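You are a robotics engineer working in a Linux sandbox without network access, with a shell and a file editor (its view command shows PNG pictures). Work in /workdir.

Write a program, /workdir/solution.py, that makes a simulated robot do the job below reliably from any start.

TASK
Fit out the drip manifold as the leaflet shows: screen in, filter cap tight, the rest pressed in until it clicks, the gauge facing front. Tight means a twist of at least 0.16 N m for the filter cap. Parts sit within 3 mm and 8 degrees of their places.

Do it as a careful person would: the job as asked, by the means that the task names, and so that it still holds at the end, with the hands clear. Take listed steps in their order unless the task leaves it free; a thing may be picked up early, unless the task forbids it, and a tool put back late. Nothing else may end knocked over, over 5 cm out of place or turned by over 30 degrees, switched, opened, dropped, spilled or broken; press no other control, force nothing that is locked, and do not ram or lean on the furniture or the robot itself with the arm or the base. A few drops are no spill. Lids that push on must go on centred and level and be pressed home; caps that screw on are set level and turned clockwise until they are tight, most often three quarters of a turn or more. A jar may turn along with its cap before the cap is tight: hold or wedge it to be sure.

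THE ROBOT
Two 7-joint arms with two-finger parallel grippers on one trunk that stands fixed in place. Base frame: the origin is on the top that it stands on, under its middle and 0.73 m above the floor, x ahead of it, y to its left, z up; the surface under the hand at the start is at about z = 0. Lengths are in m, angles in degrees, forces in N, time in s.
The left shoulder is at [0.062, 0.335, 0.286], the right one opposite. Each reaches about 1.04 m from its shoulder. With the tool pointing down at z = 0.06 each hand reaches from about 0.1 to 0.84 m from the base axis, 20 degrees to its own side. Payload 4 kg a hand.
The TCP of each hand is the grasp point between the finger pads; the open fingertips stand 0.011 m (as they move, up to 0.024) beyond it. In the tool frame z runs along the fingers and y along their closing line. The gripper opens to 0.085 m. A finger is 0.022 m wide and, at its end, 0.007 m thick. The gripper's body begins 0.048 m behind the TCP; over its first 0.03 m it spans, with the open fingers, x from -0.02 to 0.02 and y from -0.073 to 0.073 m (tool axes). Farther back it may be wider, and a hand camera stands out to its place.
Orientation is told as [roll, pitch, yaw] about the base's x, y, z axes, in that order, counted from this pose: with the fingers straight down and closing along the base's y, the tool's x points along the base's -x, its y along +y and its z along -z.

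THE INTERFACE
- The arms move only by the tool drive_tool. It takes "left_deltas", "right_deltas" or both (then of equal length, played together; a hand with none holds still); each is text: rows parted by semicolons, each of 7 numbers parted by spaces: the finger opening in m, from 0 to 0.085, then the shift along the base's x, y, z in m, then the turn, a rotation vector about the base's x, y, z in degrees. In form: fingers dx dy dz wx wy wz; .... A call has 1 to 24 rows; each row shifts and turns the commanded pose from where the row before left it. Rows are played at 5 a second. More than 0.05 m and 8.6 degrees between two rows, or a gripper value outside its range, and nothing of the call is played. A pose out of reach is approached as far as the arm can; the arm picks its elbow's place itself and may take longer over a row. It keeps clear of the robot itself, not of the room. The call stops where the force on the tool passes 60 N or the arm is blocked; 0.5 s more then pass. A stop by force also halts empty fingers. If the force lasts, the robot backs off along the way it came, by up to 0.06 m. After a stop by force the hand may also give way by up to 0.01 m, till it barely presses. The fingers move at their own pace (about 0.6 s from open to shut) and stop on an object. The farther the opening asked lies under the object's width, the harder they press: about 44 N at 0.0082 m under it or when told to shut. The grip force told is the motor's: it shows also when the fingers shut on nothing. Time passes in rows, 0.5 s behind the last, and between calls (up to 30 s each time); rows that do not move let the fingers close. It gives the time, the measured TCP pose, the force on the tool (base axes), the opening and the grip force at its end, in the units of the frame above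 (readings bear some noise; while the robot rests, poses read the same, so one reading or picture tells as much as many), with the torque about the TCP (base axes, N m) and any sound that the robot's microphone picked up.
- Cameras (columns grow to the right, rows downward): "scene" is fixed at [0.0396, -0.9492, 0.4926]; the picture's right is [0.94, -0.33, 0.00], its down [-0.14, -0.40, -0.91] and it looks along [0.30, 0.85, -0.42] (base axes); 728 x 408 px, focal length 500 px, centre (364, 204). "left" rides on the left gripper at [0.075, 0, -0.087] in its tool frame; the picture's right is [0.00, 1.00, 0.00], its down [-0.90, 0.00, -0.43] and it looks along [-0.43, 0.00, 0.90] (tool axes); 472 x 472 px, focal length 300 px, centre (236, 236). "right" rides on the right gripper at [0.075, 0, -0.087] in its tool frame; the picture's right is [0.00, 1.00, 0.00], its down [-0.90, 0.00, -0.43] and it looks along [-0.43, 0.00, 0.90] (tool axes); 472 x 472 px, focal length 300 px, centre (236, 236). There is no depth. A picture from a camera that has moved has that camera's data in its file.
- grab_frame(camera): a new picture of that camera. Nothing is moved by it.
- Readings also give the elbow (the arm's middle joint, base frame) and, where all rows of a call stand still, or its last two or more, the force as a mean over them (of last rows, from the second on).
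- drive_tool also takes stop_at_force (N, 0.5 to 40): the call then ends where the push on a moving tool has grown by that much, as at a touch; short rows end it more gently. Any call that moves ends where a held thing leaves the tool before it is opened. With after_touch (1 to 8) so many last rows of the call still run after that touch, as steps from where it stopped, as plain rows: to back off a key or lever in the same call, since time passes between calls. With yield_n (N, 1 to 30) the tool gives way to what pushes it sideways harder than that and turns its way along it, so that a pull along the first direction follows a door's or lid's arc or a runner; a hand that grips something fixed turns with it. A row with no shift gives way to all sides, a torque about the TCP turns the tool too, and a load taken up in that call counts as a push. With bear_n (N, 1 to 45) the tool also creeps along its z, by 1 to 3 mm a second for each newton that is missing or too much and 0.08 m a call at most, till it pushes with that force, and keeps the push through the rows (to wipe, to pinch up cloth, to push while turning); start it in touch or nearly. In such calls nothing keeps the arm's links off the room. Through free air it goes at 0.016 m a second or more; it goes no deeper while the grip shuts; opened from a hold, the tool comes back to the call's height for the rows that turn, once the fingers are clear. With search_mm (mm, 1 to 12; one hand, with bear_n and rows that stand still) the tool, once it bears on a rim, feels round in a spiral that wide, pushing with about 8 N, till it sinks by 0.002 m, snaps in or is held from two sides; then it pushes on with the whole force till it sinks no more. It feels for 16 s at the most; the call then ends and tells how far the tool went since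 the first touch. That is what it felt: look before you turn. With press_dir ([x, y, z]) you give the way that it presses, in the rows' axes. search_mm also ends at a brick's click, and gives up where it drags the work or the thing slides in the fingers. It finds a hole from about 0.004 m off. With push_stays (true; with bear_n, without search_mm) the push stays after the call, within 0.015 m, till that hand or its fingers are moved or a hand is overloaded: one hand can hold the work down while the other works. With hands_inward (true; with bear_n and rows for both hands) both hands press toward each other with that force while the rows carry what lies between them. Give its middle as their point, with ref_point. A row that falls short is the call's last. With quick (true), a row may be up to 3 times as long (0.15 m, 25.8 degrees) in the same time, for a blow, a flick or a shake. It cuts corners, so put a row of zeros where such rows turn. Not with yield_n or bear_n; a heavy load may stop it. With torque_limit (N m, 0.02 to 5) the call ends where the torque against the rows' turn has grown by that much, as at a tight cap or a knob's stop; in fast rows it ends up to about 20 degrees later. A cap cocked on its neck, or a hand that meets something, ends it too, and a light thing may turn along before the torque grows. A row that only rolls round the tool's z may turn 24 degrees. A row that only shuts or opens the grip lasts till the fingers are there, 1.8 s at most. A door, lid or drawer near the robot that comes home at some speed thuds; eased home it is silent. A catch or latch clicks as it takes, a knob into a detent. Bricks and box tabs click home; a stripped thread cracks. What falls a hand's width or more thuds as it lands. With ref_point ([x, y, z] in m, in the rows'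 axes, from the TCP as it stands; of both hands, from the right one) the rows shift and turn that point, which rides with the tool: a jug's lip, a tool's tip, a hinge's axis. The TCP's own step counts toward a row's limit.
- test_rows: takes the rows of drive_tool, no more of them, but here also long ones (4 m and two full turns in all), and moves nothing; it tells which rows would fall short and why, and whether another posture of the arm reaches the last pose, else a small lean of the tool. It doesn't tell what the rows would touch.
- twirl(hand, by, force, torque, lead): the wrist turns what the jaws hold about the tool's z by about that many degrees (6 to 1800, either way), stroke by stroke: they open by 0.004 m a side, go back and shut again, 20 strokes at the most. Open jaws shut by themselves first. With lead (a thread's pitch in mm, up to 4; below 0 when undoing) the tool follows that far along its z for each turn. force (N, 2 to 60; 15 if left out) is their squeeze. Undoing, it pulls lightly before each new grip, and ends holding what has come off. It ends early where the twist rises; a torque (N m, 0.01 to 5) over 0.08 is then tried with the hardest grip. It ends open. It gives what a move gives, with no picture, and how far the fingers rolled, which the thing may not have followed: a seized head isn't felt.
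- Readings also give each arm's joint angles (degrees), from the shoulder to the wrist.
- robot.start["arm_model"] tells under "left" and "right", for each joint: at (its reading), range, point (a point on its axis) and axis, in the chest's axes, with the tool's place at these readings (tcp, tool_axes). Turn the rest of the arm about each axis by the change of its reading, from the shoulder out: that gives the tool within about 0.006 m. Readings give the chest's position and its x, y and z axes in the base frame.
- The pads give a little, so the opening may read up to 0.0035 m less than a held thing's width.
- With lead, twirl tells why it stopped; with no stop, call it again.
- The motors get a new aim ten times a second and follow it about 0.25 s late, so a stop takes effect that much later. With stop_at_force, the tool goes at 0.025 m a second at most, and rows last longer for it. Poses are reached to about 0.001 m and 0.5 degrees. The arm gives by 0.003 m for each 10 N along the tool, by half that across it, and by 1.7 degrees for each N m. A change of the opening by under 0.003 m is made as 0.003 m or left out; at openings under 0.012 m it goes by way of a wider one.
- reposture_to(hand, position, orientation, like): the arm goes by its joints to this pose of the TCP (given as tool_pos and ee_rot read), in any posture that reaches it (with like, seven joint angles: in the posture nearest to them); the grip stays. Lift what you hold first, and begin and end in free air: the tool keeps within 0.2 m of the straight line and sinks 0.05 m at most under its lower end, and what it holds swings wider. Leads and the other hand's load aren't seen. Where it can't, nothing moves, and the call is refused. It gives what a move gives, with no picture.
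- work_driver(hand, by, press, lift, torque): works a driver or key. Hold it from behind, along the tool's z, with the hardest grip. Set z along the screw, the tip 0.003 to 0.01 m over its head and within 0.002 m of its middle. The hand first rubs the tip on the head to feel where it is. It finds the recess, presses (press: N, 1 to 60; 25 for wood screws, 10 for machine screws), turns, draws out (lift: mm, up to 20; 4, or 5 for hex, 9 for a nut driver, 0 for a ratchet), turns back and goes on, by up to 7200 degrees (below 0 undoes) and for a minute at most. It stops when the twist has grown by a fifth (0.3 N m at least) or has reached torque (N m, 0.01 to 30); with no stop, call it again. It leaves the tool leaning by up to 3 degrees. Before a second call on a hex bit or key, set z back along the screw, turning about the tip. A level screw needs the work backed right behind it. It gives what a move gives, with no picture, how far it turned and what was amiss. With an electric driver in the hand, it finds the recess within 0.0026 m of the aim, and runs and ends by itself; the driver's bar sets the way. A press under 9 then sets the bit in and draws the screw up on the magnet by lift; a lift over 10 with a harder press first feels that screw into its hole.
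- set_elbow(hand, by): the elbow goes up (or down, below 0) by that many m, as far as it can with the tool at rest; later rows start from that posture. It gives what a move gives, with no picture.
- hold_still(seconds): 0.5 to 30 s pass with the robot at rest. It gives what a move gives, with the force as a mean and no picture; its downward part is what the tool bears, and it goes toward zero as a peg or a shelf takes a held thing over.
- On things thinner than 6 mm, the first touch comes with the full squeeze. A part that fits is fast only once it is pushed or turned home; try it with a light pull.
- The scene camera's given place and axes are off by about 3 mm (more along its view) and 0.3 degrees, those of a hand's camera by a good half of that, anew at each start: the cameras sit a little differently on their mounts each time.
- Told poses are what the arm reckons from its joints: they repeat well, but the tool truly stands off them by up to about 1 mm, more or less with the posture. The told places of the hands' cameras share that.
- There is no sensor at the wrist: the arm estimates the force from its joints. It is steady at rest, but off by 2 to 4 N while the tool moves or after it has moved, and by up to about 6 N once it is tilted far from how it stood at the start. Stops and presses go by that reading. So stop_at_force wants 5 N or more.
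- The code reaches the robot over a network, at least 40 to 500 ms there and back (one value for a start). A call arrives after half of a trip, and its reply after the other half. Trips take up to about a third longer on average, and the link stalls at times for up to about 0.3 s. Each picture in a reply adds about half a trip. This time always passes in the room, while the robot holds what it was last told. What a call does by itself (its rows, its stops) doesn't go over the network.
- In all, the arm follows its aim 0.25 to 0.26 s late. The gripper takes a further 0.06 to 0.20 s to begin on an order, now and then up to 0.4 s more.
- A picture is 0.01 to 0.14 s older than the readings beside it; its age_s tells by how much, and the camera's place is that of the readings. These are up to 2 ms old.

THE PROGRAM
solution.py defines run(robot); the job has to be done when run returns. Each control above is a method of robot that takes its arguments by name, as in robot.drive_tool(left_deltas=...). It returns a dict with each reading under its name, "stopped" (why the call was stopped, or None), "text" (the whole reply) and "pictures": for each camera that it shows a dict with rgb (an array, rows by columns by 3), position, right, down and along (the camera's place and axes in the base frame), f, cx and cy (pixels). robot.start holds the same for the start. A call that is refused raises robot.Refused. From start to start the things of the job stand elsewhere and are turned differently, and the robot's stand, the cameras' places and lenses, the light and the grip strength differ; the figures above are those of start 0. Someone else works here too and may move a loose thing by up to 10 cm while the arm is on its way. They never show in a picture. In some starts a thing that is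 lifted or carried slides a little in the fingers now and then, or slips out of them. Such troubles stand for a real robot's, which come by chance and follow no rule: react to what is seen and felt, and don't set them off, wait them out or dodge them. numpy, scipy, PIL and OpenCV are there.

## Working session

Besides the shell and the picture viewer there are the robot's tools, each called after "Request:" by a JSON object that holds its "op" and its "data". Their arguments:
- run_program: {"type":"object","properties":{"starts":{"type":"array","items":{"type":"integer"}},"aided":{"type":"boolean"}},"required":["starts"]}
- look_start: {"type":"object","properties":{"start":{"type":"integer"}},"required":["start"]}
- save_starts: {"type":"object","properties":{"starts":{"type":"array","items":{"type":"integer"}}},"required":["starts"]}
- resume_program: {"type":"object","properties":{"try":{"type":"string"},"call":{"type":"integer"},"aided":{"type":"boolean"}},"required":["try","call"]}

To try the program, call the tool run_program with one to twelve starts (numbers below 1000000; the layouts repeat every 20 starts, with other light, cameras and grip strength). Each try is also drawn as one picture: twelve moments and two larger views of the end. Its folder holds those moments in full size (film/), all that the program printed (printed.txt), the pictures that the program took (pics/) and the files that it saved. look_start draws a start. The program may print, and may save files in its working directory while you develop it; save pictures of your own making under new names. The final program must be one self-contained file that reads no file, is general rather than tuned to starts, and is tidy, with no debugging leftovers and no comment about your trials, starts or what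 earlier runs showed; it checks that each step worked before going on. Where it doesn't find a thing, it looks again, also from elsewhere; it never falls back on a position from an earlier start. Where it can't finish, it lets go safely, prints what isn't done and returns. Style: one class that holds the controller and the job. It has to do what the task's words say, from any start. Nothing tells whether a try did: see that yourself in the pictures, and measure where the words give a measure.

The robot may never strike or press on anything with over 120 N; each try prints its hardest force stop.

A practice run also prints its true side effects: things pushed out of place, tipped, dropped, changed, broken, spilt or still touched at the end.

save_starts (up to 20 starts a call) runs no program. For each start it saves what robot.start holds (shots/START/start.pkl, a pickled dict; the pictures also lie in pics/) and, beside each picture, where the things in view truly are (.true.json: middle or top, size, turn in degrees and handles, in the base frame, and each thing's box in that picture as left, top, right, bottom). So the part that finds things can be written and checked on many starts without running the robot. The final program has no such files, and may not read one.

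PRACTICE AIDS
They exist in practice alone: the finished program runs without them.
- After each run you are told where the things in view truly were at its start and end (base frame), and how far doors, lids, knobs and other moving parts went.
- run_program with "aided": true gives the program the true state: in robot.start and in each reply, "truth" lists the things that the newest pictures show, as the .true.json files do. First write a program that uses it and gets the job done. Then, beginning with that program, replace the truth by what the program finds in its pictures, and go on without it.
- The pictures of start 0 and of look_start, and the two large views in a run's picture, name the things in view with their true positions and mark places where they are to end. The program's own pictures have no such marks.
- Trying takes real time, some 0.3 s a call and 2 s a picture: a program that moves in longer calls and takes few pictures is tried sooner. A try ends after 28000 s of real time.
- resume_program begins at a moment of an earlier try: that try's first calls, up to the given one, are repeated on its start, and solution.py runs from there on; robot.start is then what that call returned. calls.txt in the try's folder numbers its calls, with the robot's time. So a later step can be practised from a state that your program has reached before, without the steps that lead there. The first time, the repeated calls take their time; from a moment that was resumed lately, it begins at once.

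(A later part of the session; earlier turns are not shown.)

```bash
cd /workdir; cat dev/src/a_geometry.py dev/src/b_models.py dev/src/c_arm.py
```

```text
"""Fits out the drip manifold as its leaflet shows.

Lengths are in mm and angles in degrees; metres appear only in the calls to the robot.
Things are found by fitting models made of convex solids to the hand cameras' pictures.
"""
from functools import lru_cache
from itertools import product
from types import SimpleNamespace as Bag

import cv2
import numpy as np
from scipy.spatial import ConvexHull
from scipy.spatial.transform import Rotation

X, Y, UP = np.eye(3)
DOWN = np.diag([-1., 1., -1.])


# ---------------------------------------------------------------- geometry

def unit(vector):
    return vector / np.linalg.norm(vector, axis=-1, keepdims=True)


def turn(vector):
    return Rotation.from_rotvec(vector, degrees=True).as_matrix()


def about(axis, angle):
    return turn(np.multiply.outer(angle, axis))


def turn_vector(matrix):
    return Rotation.from_matrix(matrix).as_rotvec(degrees=True)


def frame(rotation=np.eye(3), position=(0, 0, 0)):
    """One or many 4 x 4 poses."""
    pose = np.zeros(np.broadcast_shapes(np.shape(rotation)[:-2], np.shape(position)[:-1]) + (4, 4))
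    pose[..., :3, :3], pose[..., :3, 3], pose[..., 3, 3] = rotation, position, 1
    return pose


def shifted(pose, shift):
    return frame(pose[..., :3, :3], pose[..., :3, 3] + shift)


def carry(pose, points):
    return points @ np.swapaxes(pose[..., :3, :3], -1, -2) + pose[..., None, :3, 3]


def gap(a, b):
    """Distance and angle between two poses."""
    return np.linalg.norm(a[:3, 3] - b[:3, 3]), np.linalg.norm(turn_vector(a[:3, :3] @ b[:3, :3].T))


def solid(tone, points):
    points = np.array(points, float)
    return Bag(tone=tone, points=points, planes=np.unique(ConvexHull(points).equations.round(6), axis=0))


def block(tone, x, y, z):
    return solid(tone, list(product(x, y, z)))


def turned(tone, profile, at=(0, 0), axis='z', sides=24):
    """A solid of revolution from (height, radius) pairs."""
    ring = np.arange(sides) * 2 * np.pi / sides
    points = np.array([(at[0] + r * np.cos(a), at[1] + r * np.sin(a), h) for h, r in profile for a in ring])
    return solid(tone, points[:, {'x': [2, 0, 1], 'y': [0, 2, 1], 'z': [0, 1, 2]}[axis]])


def rod(tone, span, radius, at=(0, 0), axis='z', sides=24):
    return turned(tone, [(h, radius) for h in span], at, axis, sides)


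def bore(top, radius, at):
    return rod('hole', (top, top + .1), radius, at, sides=16)


def placed(solids, pose):
    inverse = np.linalg.inv(pose)
    return [Bag(tone=s.tone, points=carry(pose, s.points), planes=s.planes @ inverse) for s in solids]


def skin(solids, step):
    """Points on the solids' faces, about a step apart."""
    points = []
    for s in solids:
        for a, b, c in s.points[ConvexHull(s.points).simplices]:
            n = int(max(np.linalg.norm([a - b, b - c, c - a], axis=1)) / step * 2) + 1
            points += [a + (b - a) * i / n + (c - a) * j / n for i in range(n + 1) for j in range(n + 1 - i)]
    points = np.vstack([s.points for s in solids] + [points])
    return points[np.unique((points / step).round(), axis=0, return_index=True)[1]]


# ---------------------------------------------------------------- the things of the job

COLOURS = dict(black=(50, 48, 48), grey=(82, 82, 82), plate=(164, 164, 164), white=(205, 202, 195),
               orange=(205, 110, 60), red=(200, 50, 42), blue=(60, 100, 190), green=(45, 140, 60),
               yellow=(205, 155, 35), mesh=(140, 140, 140), wood=(165, 133, 95), hole=(25, 25, 25),
               mat=(126, 142, 141))

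MAT_TOP, RACK_TOP, PORT_TOP = 9, 24, 67
RACK_HOLES = list(product((-100, -20), (-255.5, -302.5, -349.5, -396.5)))
BOARD = ([block('mat', (-170, 170), (-430, 430), (0, MAT_TOP)), block('wood', (0, 40), (230, 290), (MAT_TOP, RACK_TOP))]
         + [block('wood', (x - 14, x + 14), (-411, -241), (MAT_TOP, RACK_TOP)) for x in (-100, -20)]
         + [bore(RACK_TOP, 3.5, at) for at in RACK_HOLES])

# The bench round the board, in the board's frame: wall, window, cloth, and the leaflet's slope in steps.
BENCH = ([block('', (370, 600), (-900, 900), (0, 900)), block('', (-700, 600), (590, 1000), (0, 900)),
          block('', (-200, 70), (-600, -432), (0, 65))]
         + [block('', (178 + z * .57, 370), (-290, 290), (0, z + 15)) for z in range(0, 280, 15)])
TABLE = (-290, 175), (-590, 585)

# The manifold's x runs from the inlet to the outlets, its y to its back; z counts from the table.
PORTS = list(product((35, -35), (62, 100, 138, 176)))
MANIFOLD = ([block('plate', (-199.6, 199.2), (-64.3, 64.3), (17.8, 18.3)),
             rod('orange', (-200, -178), 7.8, (0, 44), 'x', 16),
             rod('grey', (-178, 38), 11.35, (0, 44), 'x', 16),
             rod('grey', (-46, 46), 12.9, (30, 44), 'y', 16),
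             rod('grey', (-156, -124), 14.3, (0, 44), 'x', 16),
             rod('grey', (50, 64), 9, (-140, 0), sides=16),
             block('yellow', (-144.5, -135.5), (-2.45, 2.45), (64, 74)),
             rod('grey', (18.5, 67.6), 23.8, (-78, 0)), rod('grey', (67.6, 76.3), 21.2, (-78, 0)), bore(76.3, 16.4, (-78, 0)),
             rod('yellow', (53, 68), 9, (-12, 0), sides=16), bore(68, 5.6, (-12, 0))]
            + [rod('grey', span, radius, (y, 44), 'x', 16)
               for y in (35, -35) for span, radius in (((38, 186), 11.35), ((186, 198), 13.4))]
            + [rod('white', (54, PORT_TOP), 7.75, (x, y), sides=16) for y, x in PORTS]
            + [bore(PORT_TOP, 3.2, (x, y)) for y, x in PORTS])

UPRIGHT, LYING, LYING_OVER, INVERTED = about(X, [0., 90., -90., 180.])


def part(solids, key, rests, spins, holds, racked=None):
    """A kind of part, with its z pointing up when it is fitted.

    key: the solid by whose colour it is spotted; rests: (turn, height of the middle) as it may stand or lie;
    spins: the turns about z that leave it alike; holds: (closing axis, width, grip point's z, depth, fit to insert);
    racked: the height of its middle where it may stand in a hole of the board.
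    """
    return Bag(solids=solids, key=solids[key], rests=rests, spins=frame(about(UP, np.arange(spins) * 360. / spins)),
               holds=holds, racked=racked, points=np.vstack([s.points for s in solids]))


def dripper(colour):
    return part([turned('black', [(-17, 1.8), (-15, 2.8), (-7, 2.8)], sides=12), rod('black', (-7, -2), 9.4),
                 turned(colour, [(-2, 9.5), (7.5, 9.5), (9.5, 7.7)]), turned(colour, [(9.5, 2.5), (17, 1.9)], sides=12)],
                2, [(LYING, 9.5)], 24, [(Y, 19, 3, 7.5, True), (UP, 34, 0, 6, False)], 30)


KINDS = {
    'screen': part([rod('red', (-31, -23), 15), rod('mesh', (-23, 23), 14.5), rod('red', (23, 31), 15)],
                   2, [(UPRIGHT, 31), (LYING, 15)], 24, [(Y, 30, 26, 7, True), (Y, 30, 0, 9, False)]),
    'cap': part([turned('black', [(-16, 26), (11, 26), (16, 23.3)])],
                0, [(UPRIGHT, 16), (LYING, 26)], 24, [(Y, 52, 2, 7, True)]),
    'handle': part([block('red', (-8.7, 8.7), (-7.5, 7.5), (-10, 2)), block('red', (-8.7, 8.7), (-7, 7), (2, 8)),
                    block('red', (-26, 26), (-2.2, 2.2), (-6.5, 10))],
                   0, [(UPRIGHT, 10), (LYING, 7.5), (LYING_OVER, 7.5)], 2,
                   [(Y, 15, -1, 6, True), (X, 52, 6, 6, False), (UP, 20, 0, 5.5, False)]),
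    'gauge': part([rod('black', (-9, 9), 21, (0, 11), 'y'), rod('white', (-9.1, -9), 18.5, (0, 11), 'y'),
                   rod('yellow', (-14, -9), 4, sides=12), rod('yellow', (-20, -14), 7, sides=12),
                   turned('yellow', [(-32, 2.7), (-30, 3.8), (-20, 3.8)], sides=12)],
                  0, [(LYING, 9), (LYING_OVER, 9)], 1, [(Y, 18, 14, 10, True), (X, 42, 11, 7.5, True), (UP, 64, 0, 6, False)], 45),
    'blue': dripper('blue'), 'green': dripper('green'), 'yellow': dripper('yellow'),
    'stopper': part([turned('black', [(-12.5, 1.8), (-10.5, 2.8), (-2.5, 2.8)], sides=12),
                     turned('black', [(-2.5, 8), (10.5, 8), (12.5, 6.7)])],
                    1, [(LYING, 8), (INVERTED, 12.5)], 24, [(Y, 16, 8, 6.3, True), (UP, 25, 0, 5.5, False)], 26),
}


# ---------------------------------------------------------------- the robot

UPPER_ARM, FOREARM, HAND = 420.9, 314.3, 309.5
SHOULDER = {'left': np.array([60, 330, 285.8]), 'right': np.array([60, -330, 285.8])}
SIDE = {'left': 1, 'right': -1}
OPEN = 85


def fingertip(opening):
    """How far the fingertips stand beyond the TCP."""
    return 24.3 - 57.15 + np.sqrt(57.15 ** 2 - (opening / 2 - 5.6) ** 2)


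def gripper(opening):
    """The gripper's solids in the tool frame: fingers, their links, and the body with the camera."""
    tip, inner = fingertip(opening), opening / 2

    def pair(half, outline):
        return [solid('black', [(x, side * y, z) for x in (-half, half) for y, z in outline]) for side in (-1, 1)]

    fingers = (pair(11, list(product((inner, inner + 7), (tip - 38, tip))))
               + pair(7, [(inner + 7, tip - 5), (inner + 13, tip - 8), (inner + 15, tip - 38), (inner + 7, tip - 38)]))
    links = (pair(13.5, [(inner + 4, tip - 34), (inner + 16, tip - 32), (inner + 33, tip - 42), (63 + opening / 7, -75), (38, -95)])
             + pair(19.5, [(inner + 2, tip - 44), (inner + 19, tip - 44), (24, -70), (6, -60)]))
    body = [block('black', (-20, 20), (-40, 40), (-98, -52)), rod('', (-230, -92), 38, sides=12),
            block('', (-56, -30), (-20, 20), (-120, -82)), block('', (62, 100), (-22, 22), (-116, -82)),
            block('', (36, 88), (-45, 45), (-165, -142)), rod('', (-360, -230), 50, sides=12)]
    return fingers, links, body
```

```bash
cd /workdir; cat dev/src/d_vision.py
```

```text
# ---------------------------------------------------------------- seeing

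def tints(image):
    """Redness and blueness against green, whatever the brightness."""
    logs = np.log(image + 12.)
    return logs[..., 0] - logs[..., 1], logs[..., 2] - logs[..., 1]


def white_balance(rgb):
    """The gains that give the mat, the largest teal thing in view, its standard colour."""
    pixels = rgb.reshape(-1, 3).astype('f4')
    r, b = tints(pixels)
    mat = (r < -.03) & (abs(b) < .13) & (pixels[:, 1] > 70)
    if mat.mean() < .1:
        return None
    for _ in range(3):
        mat = (np.hypot(r - np.median(r[mat]), b - np.median(b[mat])) < .04) & (pixels[:, 1] > 70)
    return (COLOURS['mat'] / np.median(pixels[mat], axis=0)).astype('f4')


def tone_maps(image):
    """For each tone, how much each pixel looks like it, from -1 to 1."""
    r, b = tints(cv2.GaussianBlur(image, (0, 0), .6))
    bright, chroma = image.max(2), np.hypot(r, b)
    maps = dict(red=(r + b / 2 - .5) / .12, blue=(b - .39) / .07, green=(-r - b - .7) / .25,
                yellow=np.minimum((-b - .75) / .2, (.3 - abs(r - .25)) / .1), black=(122 - 380 * np.minimum(chroma, .15) - bright) / 15,
                white=np.minimum((bright - 135) / 20, (.08 - chroma) / .03),
                mat=np.minimum((-r - .06) / .03, (.1 - abs(b)) / .03), metal=(.055 - chroma) / .02)
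    return {tone: np.clip(m, -1, 1).astype('f4') for tone, m in maps.items()}


def project(view, points):
    local = (points - view.eye) @ view.axes.T
    return local[..., :2] / np.maximum(local[..., 2:], 1) * view.focal + view.centre


def rays(view, pixels):
    return np.c_[(pixels - view.centre) / view.focal, np.ones(len(pixels))] @ view.axes


def sample(image, pixels):
    pixels = pixels.astype('f4')
    return cv2.remap(image, pixels[..., 0], pixels[..., 1], cv2.INTER_LINEAR)


def in_sight(view, pixels):
    return sample(view.free, pixels[None])[0] > .5


def paint(solids, pose, view, corner=(0, 0), shape=None):
    """A picture of the solids' numbers, counted from 1."""
    canvas = np.zeros(shape or view.image.shape[:2], np.uint8)
    clouds = [carry(pose, s.points) for s in solids]
    for i in np.argsort([-np.linalg.norm(c.mean(0) - view.eye) for c in clouds]):
        if ((clouds[i] - view.eye) @ view.axes[2]).max() > 10:
            hull = cv2.convexHull(((project(view, clouds[i]) - corner) * 8).round().astype('i4'))
            cv2.fillConvexPoly(canvas, hull, int(i) + 1, shift=3)
    return canvas


def grown(mask, pixels):
    return cv2.dilate(mask.astype('u1'), np.ones((2 * pixels + 1,) * 2, 'u1')) > 0


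def nearest_solid(solids, eye, directions):
    """Which solid each ray meets first; len(solids) for none."""
    depth = np.full((len(solids) + 1, len(directions)), np.inf)
    depth[-1] = 1e6
    directions = unit(directions)
    for i, s in enumerate(solids):
        middle = s.points.mean(0) - eye
        radius = np.linalg.norm(s.points - eye - middle, axis=1).max()
        near = np.flatnonzero(middle @ middle - (directions @ middle) ** 2 < radius ** 2)
        slope = directions[near] @ s.planes[:, :3].T + 1e-12
        t = -(s.planes[:, :3] @ eye + s.planes[:, 3]) / slope
        entry, leave = np.where(slope < 0, t, -np.inf).max(1), np.where(slope > 0, t, np.inf).min(1)
        depth[i, near] = np.where((entry < leave) & (entry > 0), entry, np.inf)
    return depth.argmin(0)


def outline(solids, view, step):
    """Visible points where a solid's silhouette borders on another tone: points, picture normals, tones."""
    found = [np.zeros((0, 6))]
    for i, s in enumerate(solids):
        if ((s.points - view.eye) @ view.axes[2]).min() > 15:
            pixels = project(view, s.points)
            a = cv2.convexHull(pixels.astype('f4'), returnPoints=False)[:, 0]
            b = np.roll(a, -1)
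            side = pixels[b] - pixels[a]
            length = np.linalg.norm(side, axis=1) + 1e-9
            ends = np.r_[0, np.cumsum(length)]
            along = np.arange(step / 2, ends[-1], step)
            j = np.searchsorted(ends, along) - 1
            share = ((along - ends[j]) / length[j])[:, None]
            found.append(np.c_[s.points[a[j]] * (1 - share) + s.points[b[j]] * share,
                               side[j, 1] / length[j], -side[j, 0] / length[j], np.full(len(j), i)])
    found = np.vstack(found)
    if len(found):
        found = found[in_sight(view, project(view, found[:, :3]))]
    points, normals, own = found[:, :3], found[:, 3:5], found[:, 5].astype(int)
    pixels = project(view, points)
    inside, outside = (nearest_solid(solids, view.eye, rays(view, pixels + d * normals)) for d in (-.1, 1))
    tones = np.array([s.tone for s in solids] + [''])
    keep = (inside == own) & (tones[inside] != tones[outside])
    return points[keep], normals[keep], tones[inside[keep]], tones[outside[keep]]


def find_edges(view, pixels, normals, inside, outside, reach):
    """The offset along each normal to the edge between the two tones, and how clear that edge is."""
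    offsets = np.arange(-reach - 1.5, reach + 1.6, .5)
    spots = (pixels[:, None] + offsets[:, None] * normals[:, None]).astype('f4')
    profile = cv2.remap(view.image, spots[..., 0], spots[..., 1], cv2.INTER_CUBIC, borderMode=cv2.BORDER_REPLICATE)
    beyond = np.array([COLOURS.get(tone, seen) for tone, seen in zip(outside, profile[:, -3:].mean(1))])
    level = (profile * unit(np.array([COLOURS[tone] for tone in inside]) - beyond + 1e-6)[:, None]).sum(2)
    drop = level[:, :-2] - level[:, 2:]
    j = drop[:, 1:-1].argmax(1) + 1
    before, peak, after = (drop[np.arange(len(j)), j + k] for k in (-1, 0, 1))
    weight = np.where((peak >= before) & (peak >= after) & (peak > 5), np.minimum(peak / 25, 1), 0)
    return offsets[j + 1] + .25 * np.clip((before - after) / np.minimum(before - 2 * peak + after, -1e-6), -1, 1), weight


def adjusted(view, lens):
    """The view with its camera shifted and turned in the camera's own axes."""
    return Bag(**{**vars(view), 'eye': view.eye + lens[:3] @ view.axes, 'axes': turn(lens[3:]).T @ view.axes})


def fit(solids, pose, views, spread, reaches, axes=np.eye(3), wobble=.4, lens_spread=1e-3, step=2.):
    """Fits a thing's outline to the edges in some views.

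    spread tells how far the pose may be off (three shifts and three turns, in the given axes), wobble how far each
    view's place, and lens_spread each hand's camera. Gives the pose, the share of each view's outline that lies on
    an edge, and each hand's camera correction.
    """
    hands = list(SIDE)
    sigma = np.r_[spread, np.tile(lens_spread * np.array([1.5, 1.5, 1.5, .2, .2, .2]), 2), np.full(3 * len(views), wobble + 1e-3)]
    state, start = np.zeros(len(sigma)), pose
    for reach in reaches:
        model, rows, errors, weights, support = placed(solids, pose), [np.zeros((0, len(sigma)))], [], [], []
        for i, view in enumerate(views):
            lens, own = 6 + 6 * hands.index(view.hand), 18 + 3 * i
            view = adjusted(view, state[lens:lens + 6])
            view.eye = view.eye + state[own:own + 3]
            points, normals, inside, outside = outline(model, view, step)
            if len(points) < 8:
                support.append(np.nan)
                continue
            error, weight = find_edges(view, project(view, points), normals, inside, outside, reach)
            local = (points - view.eye) @ view.axes.T
            slope = np.c_[normals, -(normals * local[:, :2]).sum(1) / local[:, 2]] * view.focal / local[:, 2:]
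            world = slope @ view.axes
            row = np.zeros((len(points), len(sigma)))
            row[:, :6] = np.c_[world @ axes, np.radians(np.cross(points - pose[:3, 3], world)) @ axes]
            row[:, lens:lens + 6] = -np.c_[slope, np.radians(np.cross(local, slope))]
            row[:, own:own + 3] = -world
            rows.append(row), errors.extend(error), weights.extend(weight)
            support.append(np.mean((weight > 0) & (abs(error) < 1)))
        rows, errors, change = np.vstack(rows), np.array(errors), np.zeros(len(sigma))
        for _ in range(4):
            weight = np.square(weights) / (1 + ((errors - rows @ change) / (reach / 3)) ** 2)
            change = np.linalg.solve(rows.T @ (rows * weight[:, None]) + np.diag(sigma ** -2.),
                                     rows.T @ (errors * weight) - state / sigma ** 2)
        state += change
        pose = frame(turn(axes @ state[3:6]) @ start[:3, :3], start[:3, 3] + axes @ state[:3])
    return pose, np.array(support), dict(zip(hands, state[6:18].reshape(2, 6)))


def top_view(views, tone, height, cell=4):
    """A tone as seen from above at some height, each spot taken from the view that looks down on it most steeply."""
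    x, y = np.meshgrid(np.arange(-100, 800, cell), np.arange(-800, 800, cell))
    spots = np.stack([x, y, np.full(x.shape, height)], -1)
    merged, best = np.zeros(x.shape, 'f4'), np.zeros(x.shape)
    for view in views:
        pixels = project(view, spots)
        steep = unit(view.eye - spots)[..., 2] * (sample(view.free, pixels) > .5)
        merged, best = np.where(steep > best, sample(view.tones[tone], pixels), merged), np.maximum(steep, best)
    return merged, spots


def find_plate(views, tone, half, height, yaws, farthest=np.inf, cell=4):
    """How well a rectangle of some tone matches, and where; what lies beyond the farthest x doesn't count."""
    merged, spots = top_view(views, tone, height, cell)
    merged[spots[..., 0] > farthest] = 0
    size = [max(abs(about(UP, yaws)[:, k, :2]) @ half) // cell + 6 for k in (0, 1)]
    grid = np.stack(np.meshgrid(*(np.arange(-n, n + 1) * cell for n in size)), -1)
    best = (-np.inf, None)
    for yaw in yaws:
        outside = (abs(grid @ about(UP, yaw)[:2, :2]) - half).max(-1)
        pattern = ((outside < 0) * 1. - ((outside > 4) & (outside < 20))).astype('f4')
        score = cv2.filter2D(merged, -1, pattern, borderType=cv2.BORDER_CONSTANT) / abs(pattern).sum()
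        if score.max() > best[0]:
            best = score.max(), frame(about(UP, yaw), spots.reshape(-1, 3)[score.argmax()] * (1, 1, 0))
    return best


def on_level(view, pixel, height):
    ray = rays(view, np.reshape(pixel, (1, 2)))[0]
    return view.eye + ray * (height - view.eye[2]) / min(ray[2], -.05)


def ground(supports, point):
    """The height of the flat thing under a point."""
    under = [s for s in supports if (s.planes[abs(s.planes[:, 2]) < .5] @ np.r_[point, 1] <= 0).all()]
    return round(max([s.points[:, 2].max() for s in under], default=0))


def likeness(solids, pose, view):
    """How well the pixels that a thing would cover show its tones, from -1 to 1, and those pixels."""
    canvas = paint(solids, pose, view) * (view.free > 0)
    votes = [view.tones[s.tone][canvas == i + 1] for i, s in enumerate(solids) if s.tone in view.tones]
    votes = np.concatenate(votes)
    return (votes.mean() if len(votes) > 40 else np.nan), canvas > 0


def blobs(view, kind, taken):
    """Middles of the patches that have the colour and about the size of the kind's key solid."""
    patch = (cv2.GaussianBlur(view.tones[kind.key.tone], (0, 0), 1) > 0) & (view.free > 0) & ~taken
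    depth = cv2.distanceTransform(patch.astype('u1'), cv2.DIST_L2, 5)
    half = np.ptp(kind.key.points, axis=0) / 2
    rows, columns = np.nonzero((depth >= cv2.dilate(depth, np.ones((5, 5), 'u1'))) & (depth > 2))
    found = []
    for i in np.argsort(-depth[rows, columns]):
        pixel = np.array([columns[i], rows[i]], float)
        scale = view.focal / ((on_level(view, pixel, 20) - view.eye) @ view.axes[2])
        if all(np.linalg.norm(pixel - other) > 1.2 * half.max() * scale for other in found):
            if .55 * half.min() < depth[rows[i], columns[i]] / scale < 1.45 * half.max():
                found.append(pixel)
    return found


def guesses(view, kind, pixel, supports):
    """For each way that a part may rest, the yaw and place at which it best covers the patch at a pixel."""
    key, found = kind.key.points.mean(0), []
    levels = sorted({0} | {round(s.points[:, 2].max()) for s in supports}, reverse=True)
    ways = []
    for rest, height in kind.rests:
        lift = height + (rest @ key)[2]
        ways.append((rest, height + next(z for z in levels if ground(supports, on_level(view, pixel, z + lift)) >= z)))
    if kind.racked and ground(supports, on_level(view, pixel, kind.racked + key[2])) == RACK_TOP:
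        ways.append((UPRIGHT, kind.racked))
    for rest, height in ways:
        middle = on_level(view, pixel, height + (rest @ key)[2])
        scale = view.focal / ((middle - view.eye) @ view.axes[2])
        half, play = int(np.linalg.norm(kind.points - key, axis=1).max() * scale * 1.15) + 2, int(8 * scale)
        side = 2 * (half + play) + 1
        crops = {s.tone: cv2.getRectSubPix(view.tones[s.tone], (side, side), tuple(pixel))
                 for s in kind.solids if s.tone in view.tones}
        best = (0, None)
        for yaw in [0.] if len(kind.spins) > 2 and abs(rest[2, 2]) > .9 else np.arange(0, 360, 15.):
            rotation = about(UP, yaw) @ rest
            canvas = paint(kind.solids, frame(rotation, middle - rotation @ key), view, pixel - half, (2 * half + 1,) * 2)
            score = sum(cv2.matchTemplate(crop, np.array([0] + [s.tone == tone for s in kind.solids], 'f4')[canvas], cv2.TM_CCORR)
                        for tone, crop in crops.items())
            _, top, _, at = cv2.minMaxLoc(score)
            if top > max(best[0], .2 * np.count_nonzero(canvas)):
                best = top, frame(rotation, on_level(view, pixel + at - play, middle[2]) - rotation @ key)
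        found += [best] if best[0] else []
    return [pose for score, pose in found if score > .85 * max(other for other, _ in found)]


def levelled(kind, pose):
    """The same pose of a round part, spun so that its y axis is level."""
    axis = pose[:3, 2]
    if len(kind.spins) <= 2 or abs(axis[2]) > .999:
        return pose
    side = unit(np.cross(UP, axis))
    return frame(np.c_[np.cross(side, axis), side, axis], pose[:3, 3])


def settle(kind, pose, views, supports):
    """Fits a loose part freely, then on its support if it is that near to resting flat."""
    pose, support, _ = fit(kind.solids, pose, views, (4, 4, 4, 10, 10, 12), (5, 3, 2, 2), step=1.5)
    level = ground(supports, pose[:3, 3])
    ways = [(rest, level + height) for rest, height in kind.rests]
    if kind.racked and level == RACK_TOP:
        ways.append((UPRIGHT, kind.racked))
    for rest, height in ways:
        up = pose[:3, :3] @ rest[2]
        if len(kind.spins) > 2 and abs(rest[2, 2]) < .1:
            up = unit(UP - pose[:3, 2] * pose[2, 2] + 1e-9)
        if up[2] > np.cos(np.radians(7)) and abs(pose[2, 3] - height) < 2.5:
            flat = frame(turn(np.degrees(np.cross(up, UP))) @ pose[:3, :3], np.r_[pose[:2, 3], height])
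            pose, support, _ = fit(kind.solids, flat, views, (3, 3, .2, .5, .5, 8), (3, 2), step=1.5)
            break
    return levelled(kind, pose), support


def find_parts(views, names, known, supports, within):
    """The loose parts in some views. known: solids that are none; within: tells whether a place counts."""
    taken = [grown(paint(known, frame(), view), 2) for view in views]
    found = []
    for name in names:
        kind, mine = KINDS[name], []
        for view, mask in zip(views, taken):
            for pixel in blobs(view, kind, mask):
                for guess in guesses(view, kind, pixel, supports) if within(on_level(view, pixel, 20)) else []:
                    pose, edges = settle(kind, guess, views, supports)
                    tones, covers = zip(*(likeness(kind.solids, pose, other) for other in views))
                    areas = np.array([cover.sum() for cover in covers]) * np.isfinite(tones) * np.isfinite(edges)
                    if areas.any():
                        tone, edge = (np.nansum(areas * np.array(x)) / areas.sum() for x in (tones, edges))
                        mine.append(Bag(name=name, pose=pose, tone=tone, edge=edge, covers=covers,
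                                        weight=tone * edge * areas.sum(), seen=np.count_nonzero(areas)))
        found += [thing for thing in mine if thing.tone > .3 and thing.edge > .45]
    parts = []
    for thing in sorted(found, key=lambda thing: -thing.weight):
        shared = sum((cover & mask).sum() for cover, mask in zip(thing.covers, taken))
        if shared < .55 * sum(cover.sum() for cover in thing.covers):
            taken = [mask | cover for cover, mask in zip(thing.covers, taken)]
            parts.append(thing)
    return parts
```

```bash
cd /workdir; cat dev/dv.py dev/gba.py dev/build.py dev/mont.py tmp/t5.py tmp/t2.py tmp/t6.py; cat dev/core0.py
```

```text
import sys; sys.path.insert(0,'/workdir/dev')
from sol import *
import pickle,glob,time,os
from mont import mont
np.set_printoptions(precision=2,suppress=True,linewidth=200)
def tool_of(st,h): return frame(Rotation.from_euler('xyz',st[h+'_ee_rot'],degrees=True).as_matrix()@DOWN,np.array(st[h+'_tool_pos'])*1000)
def mkview(f,gain=None,h=None):
    d=pickle.load(open(f,'rb')); p=d['pic']; st=d['st']
    h=h or min(SIDE,key=lambda h:np.linalg.norm(np.array(st[h+'_tool_pos'])-p['position']))
    v=Bag(hand=h,raw=p['rgb'],image=p['rgb'].astype('f4'),eye=np.array(p['position'])*1000,axes=Rotation.from_matrix([p['right'],p['down'],p['along']]).as_matrix(),focal=p['f'],centre=np.array([p['cx'],p['cy']])-.5,st=st,name=os.path.basename(f)[:-4],tool=tool_of(st,h))
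    fi,li,bo=gripper(min(85,st[h+'_width']*1000)); v.mask=paint(fi+li+bo[:1],v.tool,v)>0
    free=~grown(v.mask,6); free[:4]=free[-4:]=False; free[:,:4]=free[:,-4:]=False; v.free=free.astype('f4')
    return v
def balance(V):
    for h in SIDE:
        W=[v for v in V if v.hand==h]
        if not W: continue
        g=next(x for x in (white_balance(v.raw) for v in sorted(W,key=lambda v:v.name not in ('s_right1','s_left1'))) if x is not None)
        for v in V:
            if v.hand==h: v.image=(v.raw*g).astype('f4'); v.tones=tone_maps(v.image); v.gain=g
def show(v,items,Z=1.5,crop=None,gamma=1):
    im=cv2.resize((255*(v.image[:,:,::-1].clip(0,255)/255)**gamma).astype('u1'),None,fx=Z,fy=Z,interpolation=cv2.INTER_CUBIC); U=[]
    for solids,pose in items:
        P=outline(placed(solids,pose),v,1.5)[0]
        if len(P):
            u=(project(v,P)+.5)*Z-.5; U.append(u)
            for x in u: cv2.circle(im,tuple(np.round(x).astype(int)),0,(255,0,255),-1)
    if crop and U:
        c=np.vstack(U); c=(c.min(0)+c.max(0))/2; im=cv2.getRectSubPix(im,(crop,crop),tuple(map(float,c)))
    return im
def truth(V): 
    T={}
    for v in V:
        for t in v.st.get('truth',[]): T[(t['name'],tuple(t['centre']))]=t
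    return list(T.values())
"""joint geometry BA. groups: list of dict(views, pose, spread, lens(optional init), lens_spread)"""
from dv import *
import inspect,sol,scipy.sparse as sp, scipy.sparse.linalg as spl
src=inspect.getsource(sol.outline).replace("np.zeros((0, 6))","np.zeros((0, 9))").replace("np.full(len(j), i)]","np.full(len(j), i), a[j], b[j], share]").replace("tones[outside[keep]]","tones[outside[keep]], found[keep,5:]").replace("def outline","def outline2")
exec(src)
def gba(build,g,groups,reaches=(3,2,2,1.5),wob=(.4,.05),step=3,gs=2.):
    keys=list(g); ng=len(keys); sig=[np.full(ng,gs)]; n=ng
    for G in groups:
        G['i']=n; sig+=[G['spread'],np.tile(G.get('ls',1)*np.array([1.5,1.5,1.5,.2,.2,.2]),2),np.tile(np.repeat(wob,3),len(G['views']))]; n+=18+6*len(G['views']); G['p']=G['pose']
    sig=np.concatenate(sig); x=np.zeros(n); g0=np.array([g[k] for k in keys],float)
    for reach in reaches:
        gv=g0+x[:ng]; base=build(dict(zip(keys,gv))); P0=np.vstack([s.points for s in base]); st=np.cumsum([0]+[len(s.points) for s in base])
        D=np.array([(np.vstack([s.points for s in build(dict(zip(keys,gv+.01*e)))])-P0)/.01 for e in np.eye(ng)])
        J=[];E=[];W=[]
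        for G in groups:
            i0=G['i']; pose=G['p']; model=placed(base,pose)
            for i,v in enumerate(G['views']):
                l=i0+6+6*list(SIDE).index(v.hand); o=i0+18+6*i
                v=adjusted(v,x[l:l+6]); v.eye=v.eye+x[o:o+3]; v=adjusted(v,np.r_[0,0,0,x[o+3:o+6]])
                P,N,a,b,ids=outline2(model,v,step)
                if len(P)<8: continue
                e,w=find_edges(v,project(v,P),N,a,b,reach); loc=(P-v.eye)@v.axes.T
                sl=np.c_[N,-(N*loc[:,:2]).sum(1)/loc[:,2]]*v.focal/loc[:,2:]; wd=sl@v.axes
                k=st[ids[:,0].astype(int)]; dP=D[:,k+ids[:,1].astype(int)]*(1-ids[:,3:])+D[:,k+ids[:,2].astype(int)]*ids[:,3:]
                r=np.zeros((len(P),n),'f4'); r[:,:ng]=(dP*(wd@pose[:3,:3])).sum(2).T; r[:,i0:i0+6]=np.c_[wd,np.radians(np.cross(P-pose[:3,3],wd))]
                r[:,l:l+6]=-np.c_[sl,np.radians(np.cross(loc,sl))]; r[:,o:o+3]=-wd; r[:,o+3:o+6]=r[:,l+3:l+6]
                J.append(sp.csr_matrix(r)); E.append(e); W.append(w)
        J=sp.vstack(J).astype(float); E=np.concatenate(E); W=np.concatenate(W); d=np.zeros(n)
        for _ in range(4):
            w=W**2/(1+((E-J@d)/(reach/3))**2); H=(J.T@J.multiply(w[:,None])).toarray()+np.diag(sig**-2.)
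            d=np.linalg.solve(H,J.T@(E*w)-x/sig**2)
        x+=d
        for G in groups: i0=G['i']; G['p']=frame(turn(x[i0+3:i0+6])@G['pose'][:3,:3],G['pose'][:3,3]+x[i0:i0+3]); G['x']=x[i0:i0+18+6*len(G['views'])]
    print('med',np.median(abs(E-J@d)[W>0]).round(3),{k:round(float(v),2) for k,v in zip(keys,g0+x[:ng])})
    return dict(zip(keys,g0+x[:ng]))
import glob,sys
src=''.join(open(f).read() for f in sorted(glob.glob('/workdir/dev/src/*.py')))
open('/workdir/dev/sol.py','w').write(src)
if len(sys.argv)>1:
    extra=''.join(open(f).read() for f in sys.argv[1:] if f!='final')
    open('/workdir/solution.py','w').write(src+extra)
import sys,cv2,numpy as np
def mont(files,out,cols=3,scale=1.0,flip=False,crop=None):
    ims=[]
    for f in files:
        im=cv2.imread(f) if isinstance(f,str) else f
        if crop: im=im[crop[1]:crop[3],crop[0]:crop[2]]
        if flip: im=im[::-1,::-1]
        if scale!=1: im=cv2.resize(im,None,fx=scale,fy=scale,interpolation=cv2.INTER_CUBIC if scale>1 else cv2.INTER_AREA)
        ims.append(np.ascontiguousarray(im))
    H=max(i.shape[0] for i in ims);W=max(i.shape[1] for i in ims)
    ims=[cv2.copyMakeBorder(i,0,H-i.shape[0],0,W-i.shape[1],0) for i in ims]
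    while len(ims)%cols: ims.append(np.zeros_like(ims[0]))
    cv2.imwrite(out,np.vstack([np.hstack(ims[i:i+cols]) for i in range(0,len(ims),cols)]))
if __name__=='__main__':
    import argparse
    a=argparse.ArgumentParser();a.add_argument('files',nargs='+');a.add_argument('-o',default='/workdir/tmp/a.png');a.add_argument('-c',type=int,default=3);a.add_argument('-s',type=float,default=1);a.add_argument('-f',action='store_true');a.add_argument('--crop',type=int,nargs=4)
    a=a.parse_args();mont(a.files,a.o,a.c,a.s,a.f,a.crop)
import sys; sys.path.insert(0,'/workdir/dev')
from dv import *
NM={'filter screen':'screen','filter cap':'cap','valve handle':'handle','pressure gauge':'gauge','blue dripper':'blue','green dripper':'green','yellow dripper':'yellow','black stopper':'stopper'}
def setup(s):
    V=[mkview(f) for f in sorted(glob.glob(f'/workdir/runs/012_start{s}/*.pkl'))]; balance(V); TT=truth(V); T={t['name']:t for t in TT}
    B=frame(position=np.array(T['manifold work board']['centre'])*(1000,1000,0)); M=frame(about(UP,T['drip manifold']['yaw']),np.array(T['drip manifold']['centre'])*1000-(0,0,43))
    M,sup,lens=fit(MANIFOLD,M,V,(10,10,1,.3,1,4),(7,5,3,2,2),axes=M[:3,:3],lens_spread=1,step=3)
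    V=[adjusted(v,lens[v.hand]) for v in V]
    return V,B,M,[(NM[t['name']],np.array(t['centre'])*1000,t['tilt']) for t in TT if t['name'] in NM]
if __name__=='__main__':
  ims=[]
  for s in (100,101,103,105,111,112,113,117):
    V,B,M,TT=setup(s); sup=placed(BOARD[:4],B)+placed(MANIFOLD[:1],M); known=placed(MANIFOLD[1:],M)
    within=lambda p:-290<p[0]-B[0,3]<180 and abs(p[1]-B[1,3])<590
    t0=time.time(); got=[]
    for v in V:
        P=find_parts([v],list(KINDS),known,sup,within); o=[]
        for p in P:
            d,t=min(((np.linalg.norm(p.pose[:3,3]-c),i) for i,(n,c,_) in enumerate(TT) if n==p.name),default=(999,-1))
            if d<12: got.append(t)
            if d>3.5: o.append(f'{p.name}{p.pose[:3,3].round()} d{d:.0f} t{p.tone:.2f} e{p.edge:.2f}')
        for i,(n,c,_) in enumerate(TT):
            u=project(v,c)
            if in_sight(v,u+np.array([[0,0],[15,15],[-15,15],[15,-15],[-15,-15]])).all() and not any(p.name==n and np.linalg.norm(p.pose[:3,3]-c)<12 for p in P): o.append('MISS '+n+str(c))
        if o: print(s,v.name,len(P),*o,sep=' | ')
    print(s,'found',len(set(got)),'of',len(TT),'%.1fs'%(time.time()-t0))
import sys; sys.path.insert(0,'/workdir/dev')
from dv import *
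ims=[]; CAL={}
for s in (100,101,103,105,111,112,113,117):
    V=[mkview(f) for f in sorted(glob.glob(f'runs/012_start{s}/*.pkl'))]; balance(V); T={t['name']:t for t in truth(V)}
    S=[v for v in V if v.name.startswith('s_right')]; t0=time.time()
    sc,B=find_plate(S,'mat',(170,430),9,[0.]); b0=B[:2,3].copy()
    B,sup,_=fit(BOARD,B,S,(8,8,.1,.02,.02,1),(8,5,3,2),lens_spread=1,step=4)
    sm,M=find_plate(S,'metal',(200,65),15,np.arange(-90,90,4.),B[0,3]+175); t1=time.time()
    c=[fit(MANIFOLD,M@frame(about(UP,a)),S,(10,10,1,.5,1,4),(10,7,5,3),lens_spread=1,step=4) for a in (0,180)]
    M=max(c,key=lambda c:np.nanmean(c[1]))[0]; t2=time.time()
    print(s,'gain',V[0].gain,V[-1].gain,'board %.2f'%sc,b0-np.array(T['manifold work board']['centre'][:2])*1000,B[:2,3]-np.array(T['manifold work board']['centre'][:2])*1000,sup,'man %.2f'%sm,[np.nanmean(x[1]).round(2) for x in c],'%.1f %.1f'%(t1-t0,t2-t1))
    W=[v for v in V if v.name[0] in 'sm']
    M,sup,lens=fit(MANIFOLD,M,W,(10,10,1,.3,1,4),(7,5,3,2,2),axes=M[:3,:3],lens_spread=1,step=3)
    print('   ',carry(M,np.array([[0,0,43.]]))[0]-np.array(T['drip manifold']['centre'])*1000,Rotation.from_matrix(M[:3,:3]).as_euler('xyz',degrees=True),T['drip manifold']['yaw'],sup,lens,'%.1f'%(time.time()-t2))
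    CAL[s]=(B,M,lens)
    if s in (100,112): ims+=[show(adjusted(v,lens[v.hand]),[(MANIFOLD,M),(BOARD,B)]) for v in W if v.name in('m_left0','m_left1')]
pickle.dump(CAL,open('tmp/cal.pkl','wb')); mont(ims,'tmp/a.png',2)
from t5 import *
ims=[]
for s,n,c in ((112,'c_right2',None),(112,'s_right2',None),(103,'s_right1',None),(111,'s_left1',None),(105,'c_right3',None),(113,'s_left1',None)):
    V,B,M,TT=setup(s); v=[v for v in V if v.name==n][0]
    o=np.full(v.image.shape,160,'u1')
    for t,col in (('black',(0,0,0)),('red',(0,0,255)),('blue',(255,0,0)),('green',(0,200,0)),('yellow',(0,220,255)),('white',(255,255,255))):
        a=((v.tones[t]+1)/2)[...,None]; o=(o*(1-a)+a*np.array(col)).astype('u1')
    ims+=[v.image[:,:,::-1].clip(0,255).astype('u1'),o]
mont(ims,'/workdir/tmp/a.png',4)
import numpy as np, cv2, time, pickle
from scipy.spatial.transform import Rotation as Rot
DOWN=np.diag([-1.,1.,-1.])
UP=np.array([0,0,1.])
def rot(v): return Rot.from_rotvec(np.radians(v)).as_matrix()
def rz(a): return rot(np.multiply.outer(a,[0,0,1.]))
def ry(a): return rot(np.multiply.outer(a,[0,1.,0]))
def rx(a): return rot(np.multiply.outer(a,[1.,0,0]))
def unit(v): v=np.asarray(v,float); return v/np.linalg.norm(v,axis=-1,keepdims=True)
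def wrap(a): return (a+180)%360-180
UPPER,FORE,HAND=0.4209,0.3143,0.3095
SH={'left':np.array([0.06,0.33,0.2858]),'right':np.array([0.06,-0.33,0.2858])}
FLIP=np.diag([-1.,-1.,1.])
def ik(h,p,R):
    w=p-HAND*R[...,2]-SH[h]; d=np.linalg.norm(w,axis=-1)
    az=np.degrees(np.arctan2(w[...,1],w[...,0]))
    el=np.degrees(np.arccos(np.clip((d*d-UPPER**2-FORE**2)/(2*UPPER*FORE),-1,1)))
    sh=np.degrees(np.arccos(w[...,2]/d)-np.arctan2(FORE*np.sin(np.radians(el)),UPPER+FORE*np.cos(np.radians(el))))
    M=np.swapaxes(rz(az)@ry(sh+el),-1,-2)@R@FLIP
    return np.stack([az,sh,el,np.degrees(np.arctan2(M[...,1,2],M[...,0,2])),np.degrees(np.arccos(np.clip(M[...,2,2],-1,1))),np.degrees(np.arctan2(M[...,2,1],-M[...,2,0]))],-1)
def fk(h,q):
    A=rz(q[...,0])@ry(q[...,1]); B=A@ry(q[...,2]); R=B@rz(q[...,3])@ry(q[...,4])@rz(q[...,5])@FLIP
    return SH[h]+UPPER*A[...,2]+FORE*B[...,2]+HAND*R[...,2],R
class B:
    def __init__(s,robot):
        s.r=robot; s.st=dict(robot.start); s.grip={h:float(np.clip(s.st[h+'_width'],0,0.085)) if s.st[h+'_grip_force']<3 else max(0,s.st[h+'_width']-0.009) for h in SH}
    def upd(s,r):
        s.st.update(r); return r
    def pose(s,h):
        return np.array(s.st[h+'_tool_pos'],float), Rot.from_euler('xyz',s.st[h+'_ee_rot'],degrees=True).as_matrix()@DOWN
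    def txt(s,rows): return '; '.join(' '.join('%.5f'%x for x in r) for r in rows)
    def play(s,h,rows,**k):
        for i in range(0,len(rows),24):
            r=s.upd(s.r.drive_tool(**{h+'_deltas':s.txt(rows[i:i+24])},**k))
            if r['stopped']: break
        return r
    def go(s,h,p,R=None,w=None,step=0.04,ang=8.,**k):
        p0,Ra=s.pose(h)
        if R is None: R=Ra
        if w is not None: s.grip[h]=w
        d=np.asarray(p)-p0; rv=np.degrees(Rot.from_matrix(R@Ra.T).as_rotvec())
        n=int(max(1,np.ceil(np.linalg.norm(d)/step),np.ceil(np.linalg.norm(rv)/ang)))
        return s.play(h,[[s.grip[h],*(d/n),*(rv/n)]]*n,**k)
    def fingers(s,h,w):
        s.grip[h]=w; return s.play(h,[[w,0,0,0,0,0,0]]*1)
    def travel(s,h,p,R,safe=0.16):
        p=np.asarray(p,float); p0,Ra=s.pose(h)
        a=p0.copy(); a[2]=max(a[2],safe); b=p.copy(); b[2]=max(b[2],safe)
        qa=ik(h,a,Ra); qb=ik(h,b,R); sg=1 if h=='left' else -1; j=s.st[h+'_joint angles']
        qa[3]=sg*j[4]+wrap(qa[3]-sg*j[4]); qa[5]=sg*j[6]+wrap(qa[5]-sg*j[6])
        t=np.linspace(0,1,200)[:,None]; P,Q=fk(h,qa+(qb-qa)*t); P[:,2]=np.maximum(P[:,2],safe)
        P=np.vstack([p0+(a-p0)*t,P,b+(p-b)*t]); Q=np.concatenate([[Ra]*200,Q,[R]*200]); Q=Rot.from_matrix(Q)
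        c=np.r_[0,np.cumsum(np.maximum(np.linalg.norm(np.diff(P,axis=0),axis=1)/0.04,np.degrees((Q[1:]*Q[:-1].inv()).magnitude())/7.0))]
        i=np.searchsorted(c,np.linspace(0,c[-1],int(np.ceil(c[-1]))+1)).clip(0,len(c)-1); i[-1]=len(c)-1
        rows=np.c_[np.full(len(i)-1,s.grip[h]),np.diff(P[i],axis=0),np.degrees((Q[i[1:]]*Q[i[:-1]].inv()).as_rotvec())]
        r=s.play(h,rows); s.info(h,p,R,qb); return r
    def swivel(s,h):
        p,R=s.pose(h); u=unit(p-HAND*R[:,2]-SH[h]); up=unit(UP-u*u[2]); e=np.array(s.st[h+'_elbow'])-SH[h]
        return np.degrees(np.arctan2(e@np.cross(u,up),e@up))
    def info(s,h,p,R,q=None):
        a,b=s.pose(h)
        print(h,'t',s.st['t'],'q',np.round(s.st[h+'_joint angles']).astype(int),'' if q is None else q.round().astype(int),'sw %.0f'%s.swivel(h),'err',((a-p)*1000).round(1),'%.1f'%np.degrees(Rot.from_matrix(R@b.T).magnitude()))
    def campose(s,target,dist,R):
        return np.asarray(target)-R@unit([-0.4308,0,0.9025])*dist-R@np.array([0.075,0,-0.087])
    def snap(s,cam,name):
        r=s.upd(s.r.grab_frame(camera=cam)); p=r['pictures'][cam]
        pickle.dump({'pic':p,'st':{k:v for k,v in s.st.items() if k not in('pictures','arm_model')}},open(name+'.pkl','wb'))
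        cv2.imwrite(name+'.png',p['rgb'][:,:,::-1]); return p
    def say(s,h,tag=''):
        r=s.st; extra=[l[:70] for l in r['text'].split('\n') if not l.startswith(('left_','right_','chest','t:','left joints','right joints'))]
        print(tag,'t',r['t'],'p',r[h+'_tool_pos'],'rot',r[h+'_ee_rot'],'F',r[h+'_wrist_force'],'M',r[h+'_moment'],'w',r[h+'_width'],'g',r[h+'_grip_force'],extra)
    def tr(s,name,near=None):
        l=[t for t in s.st['truth'] if t['name']==name]
        if near is not None: l.sort(key=lambda t:np.linalg.norm(np.array(t['centre'])-near))
        if l: print('   truth',name,l[0]['centre'],'yaw',l[0]['yaw'],'tilt',l[0]['tilt'],l[0]['foot_top_z'])
    def press(s,h,n,rows=8,**k):
        r=s.play(h,[[s.grip[h],0,0,0,0,0,0]]*rows,bear_n=n,**k); s.say(h,f'press{n}'); return r
    def touch(s,h,d,f=6,step=0.002):
        n=int(np.ceil(d/step)); r=s.play(h,[[s.grip[h],0,0,-d/n,0,0,0]]*n,stop_at_force=f); s.say(h,'touch'); return r
def tip(w): return (24.3-57.15*(1-np.sqrt(1-((w*500-5.6)/57.15)**2)))/1000
```

```bash
cd /workdir; ls runs/012_start100 runs/013_start16 runs/011_start16; sed -n '/^def run/,$p' solution.py; cat tmp/lst.py
```

```text
runs/011_start16:
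calls.txt
d0.pkl
d0.png
d_held.pkl
d_held.png
d_in.pkl
d_in.png
d_left.pkl
d_left.png
d_over.pkl
d_over.png
d_t.pkl
d_t.png
film
film.png
g0.pkl
g0.png
g_held.pkl
g_held.png
g_in.pkl
g_in.png
g_over.pkl
g_over.png
g_t.pkl
g_t.png
pics
printed.txt
solution.py

runs/012_start100:
c_left1.pkl
c_left1.png
c_left3.pkl
c_left3.png
c_right2.pkl
c_right2.png
c_right3.pkl
c_right3.png
calls.txt
film
film.png
m_left0.pkl
m_left0.png
m_left1.pkl
m_left1.png
m_right0.pkl
m_right0.png
m_right1.pkl
m_right1.png
pics
printed.txt
s_left0.pkl
s_left0.png
s_left1.pkl
s_left1.png
s_right0.pkl
s_right0.png
s_right1.pkl
s_right1.png
s_right2.pkl
s_right2.png
solution.py

runs/013_start16:
calls.txt
film
film.png
held_bla.pkl
held_bla.png
held_gre.pkl
held_gre.png
in_bla.pkl
in_bla.png
in_gre.pkl
in_gre.png
look_bla.pkl
look_bla.png
look_gre.pkl
look_gre.png
out_bla.pkl
out_bla.png
out_gre.pkl
out_gre.png
over_bla.pkl
over_bla.png
over_gre.pkl
over_gre.png
pics
pre_bla.pkl
pre_bla.png
pre_gre.pkl
pre_gre.png
printed.txt
solution.py
def run(robot):
    b=B(robot); h='right'
    T=robot.start['truth']; M=[t for t in T if t['name']=='drip manifold'][0]
    b.travel('left',[0.36,0.42,0.25],rz(90.)@DOWN,0.25)
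    t0=b.st['t']; b.upd(robot.set_elbow(hand=h,by=0.3)); b.say(h,'elbow'); print('sw',b.swivel(h),b.st[h+'_joint angles'],b.st['t']-t0)
    def do(name,near,u,v,off,beta,rad,ax,seat):
        b.travel(h,b.campose(near,0.23,rz(90.)@DOWN),rz(90.)@DOWN); b.snap(h,'look_'+name[:3])
        t=min([t for t in b.st['truth'] if t['name']==name],key=lambda t:np.linalg.norm(np.array(t['centre'])-near)); print(t)
        c=np.array(t['centre']); c[2]=0.009+rad; a=rz(t['yaw'])@[0,-1.,0]; s,co=np.sin(np.radians(beta)),np.cos(np.radians(beta))
        z=-co*a-s*UP; x=-s*a+co*UP; R=np.c_[x,np.cross(z,x),z]
        A=c+ax*a-(rad-0.0015)*UP; p=A+0.011*x-tip(2*rad)*z
        b.grip[h]=2*rad+0.012
        b.travel(h,p+0.04*UP,R,0.14); b.go(h,p,R,step=0.012); b.say(h,'at'); b.snap(h,'pre_'+name[:3])
        b.fingers(h,2*rad-0.012); b.say(h,'grip'); p1,R1=b.pose(h)
        b.go(h,p+0.1*UP,R); b.snap(h,'held_'+name[:3]); b.tr(name,p)
        P=np.c_[np.cross(UP,a),UP,a]; G=P.T@R1; g=P.T@(p1-c)
        port=np.array(M['centre'])*[1,1,0]+rz(M['yaw'])@[u,v,0.066]
        best=[]
        for y in range(0,360,90):
            Q=rz(float(y)); q=ik(h,port+seat*UP+Q@g,Q@G)
            if 15<q[2]<140 and 10<q[4]<112 and abs(q[5])<160 and abs(q[3])<160: best.append((abs((Q@G)[1,2])*100+(Q@G)[0,2]*-10,y,q.round()))
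        print(best); Q=rz(float(min(best)[1])); p=port+seat*UP+Q@g+off; R=Q@G
        b.travel(h,p+0.016*UP,R,0.15); b.snap(h,'over_'+name[:3]); b.say(h,'over'); b.tr(name,p); print('goal',p.round(4))
        b.touch(h,0.015,6,0.001); b.tr(name,p)
        r=b.press(h,25,2,search_mm=4,press_dir=[0,0,-1]); print(r['text'].split('\n')[-3:]); b.tr(name,p)
        if 'snap' not in r['text']:
            for n in (32,40):
                r=b.press(h,n,8,press_dir=[0,0,-1]); b.tr(name,p)
                if 'snap' in r['text']: break
        b.snap(h,'in_'+name[:3]); b.fingers(h,2*rad+0.008); p1,R1=b.pose(h); b.go(h,p1-0.03*R1[:,2]+0.02*UP); b.snap(h,'out_'+name[:3]); b.tr(name,p)
    do('green dripper',np.array([0.479,-0.164,0.019]),0.138,0.035,np.zeros(3),45,0.0095,0.003,0.007)
    do('black stopper',np.array([0.382,-0.329,0.017]),0.176,0.035,np.array([0.002,0.002,0]),45,0.008,0.009,0.0025)
import json,pickle,sys
for i in range(20):
    th={}
    for c in ['scene','left','right']:
        for t in json.load(open(f'shots/{i}/pics/000_{c}.true.json'))['things']:
            th[(t['name'],tuple(t.get('centre',())))]=t
    s=pickle.load(open(f'shots/{i}/start.pkl','rb'))
    print('---',i,'L',s['left_tool_pos'],s['left_ee_rot'],'R',s['right_tool_pos'],s['right_ee_rot'],'chest',s['chest position'],'f',s['pictures']['left']['f'],s['pictures']['right']['f'])
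    out=[]
    for k,t in th.items():
        n=t['name'].replace('dripper','d').replace('manifold ','').replace('black ','').replace('filter ','').replace('pressure ','').replace('valve ','')
        c=t['centre']
        out.append(f"{n}({c[0]*1000:.0f},{c[1]*1000:.0f},{c[2]*1000:.0f} y{t.get('yaw',0):.0f} t{t.get('tilt')})")
    print(' '.join(out))
```

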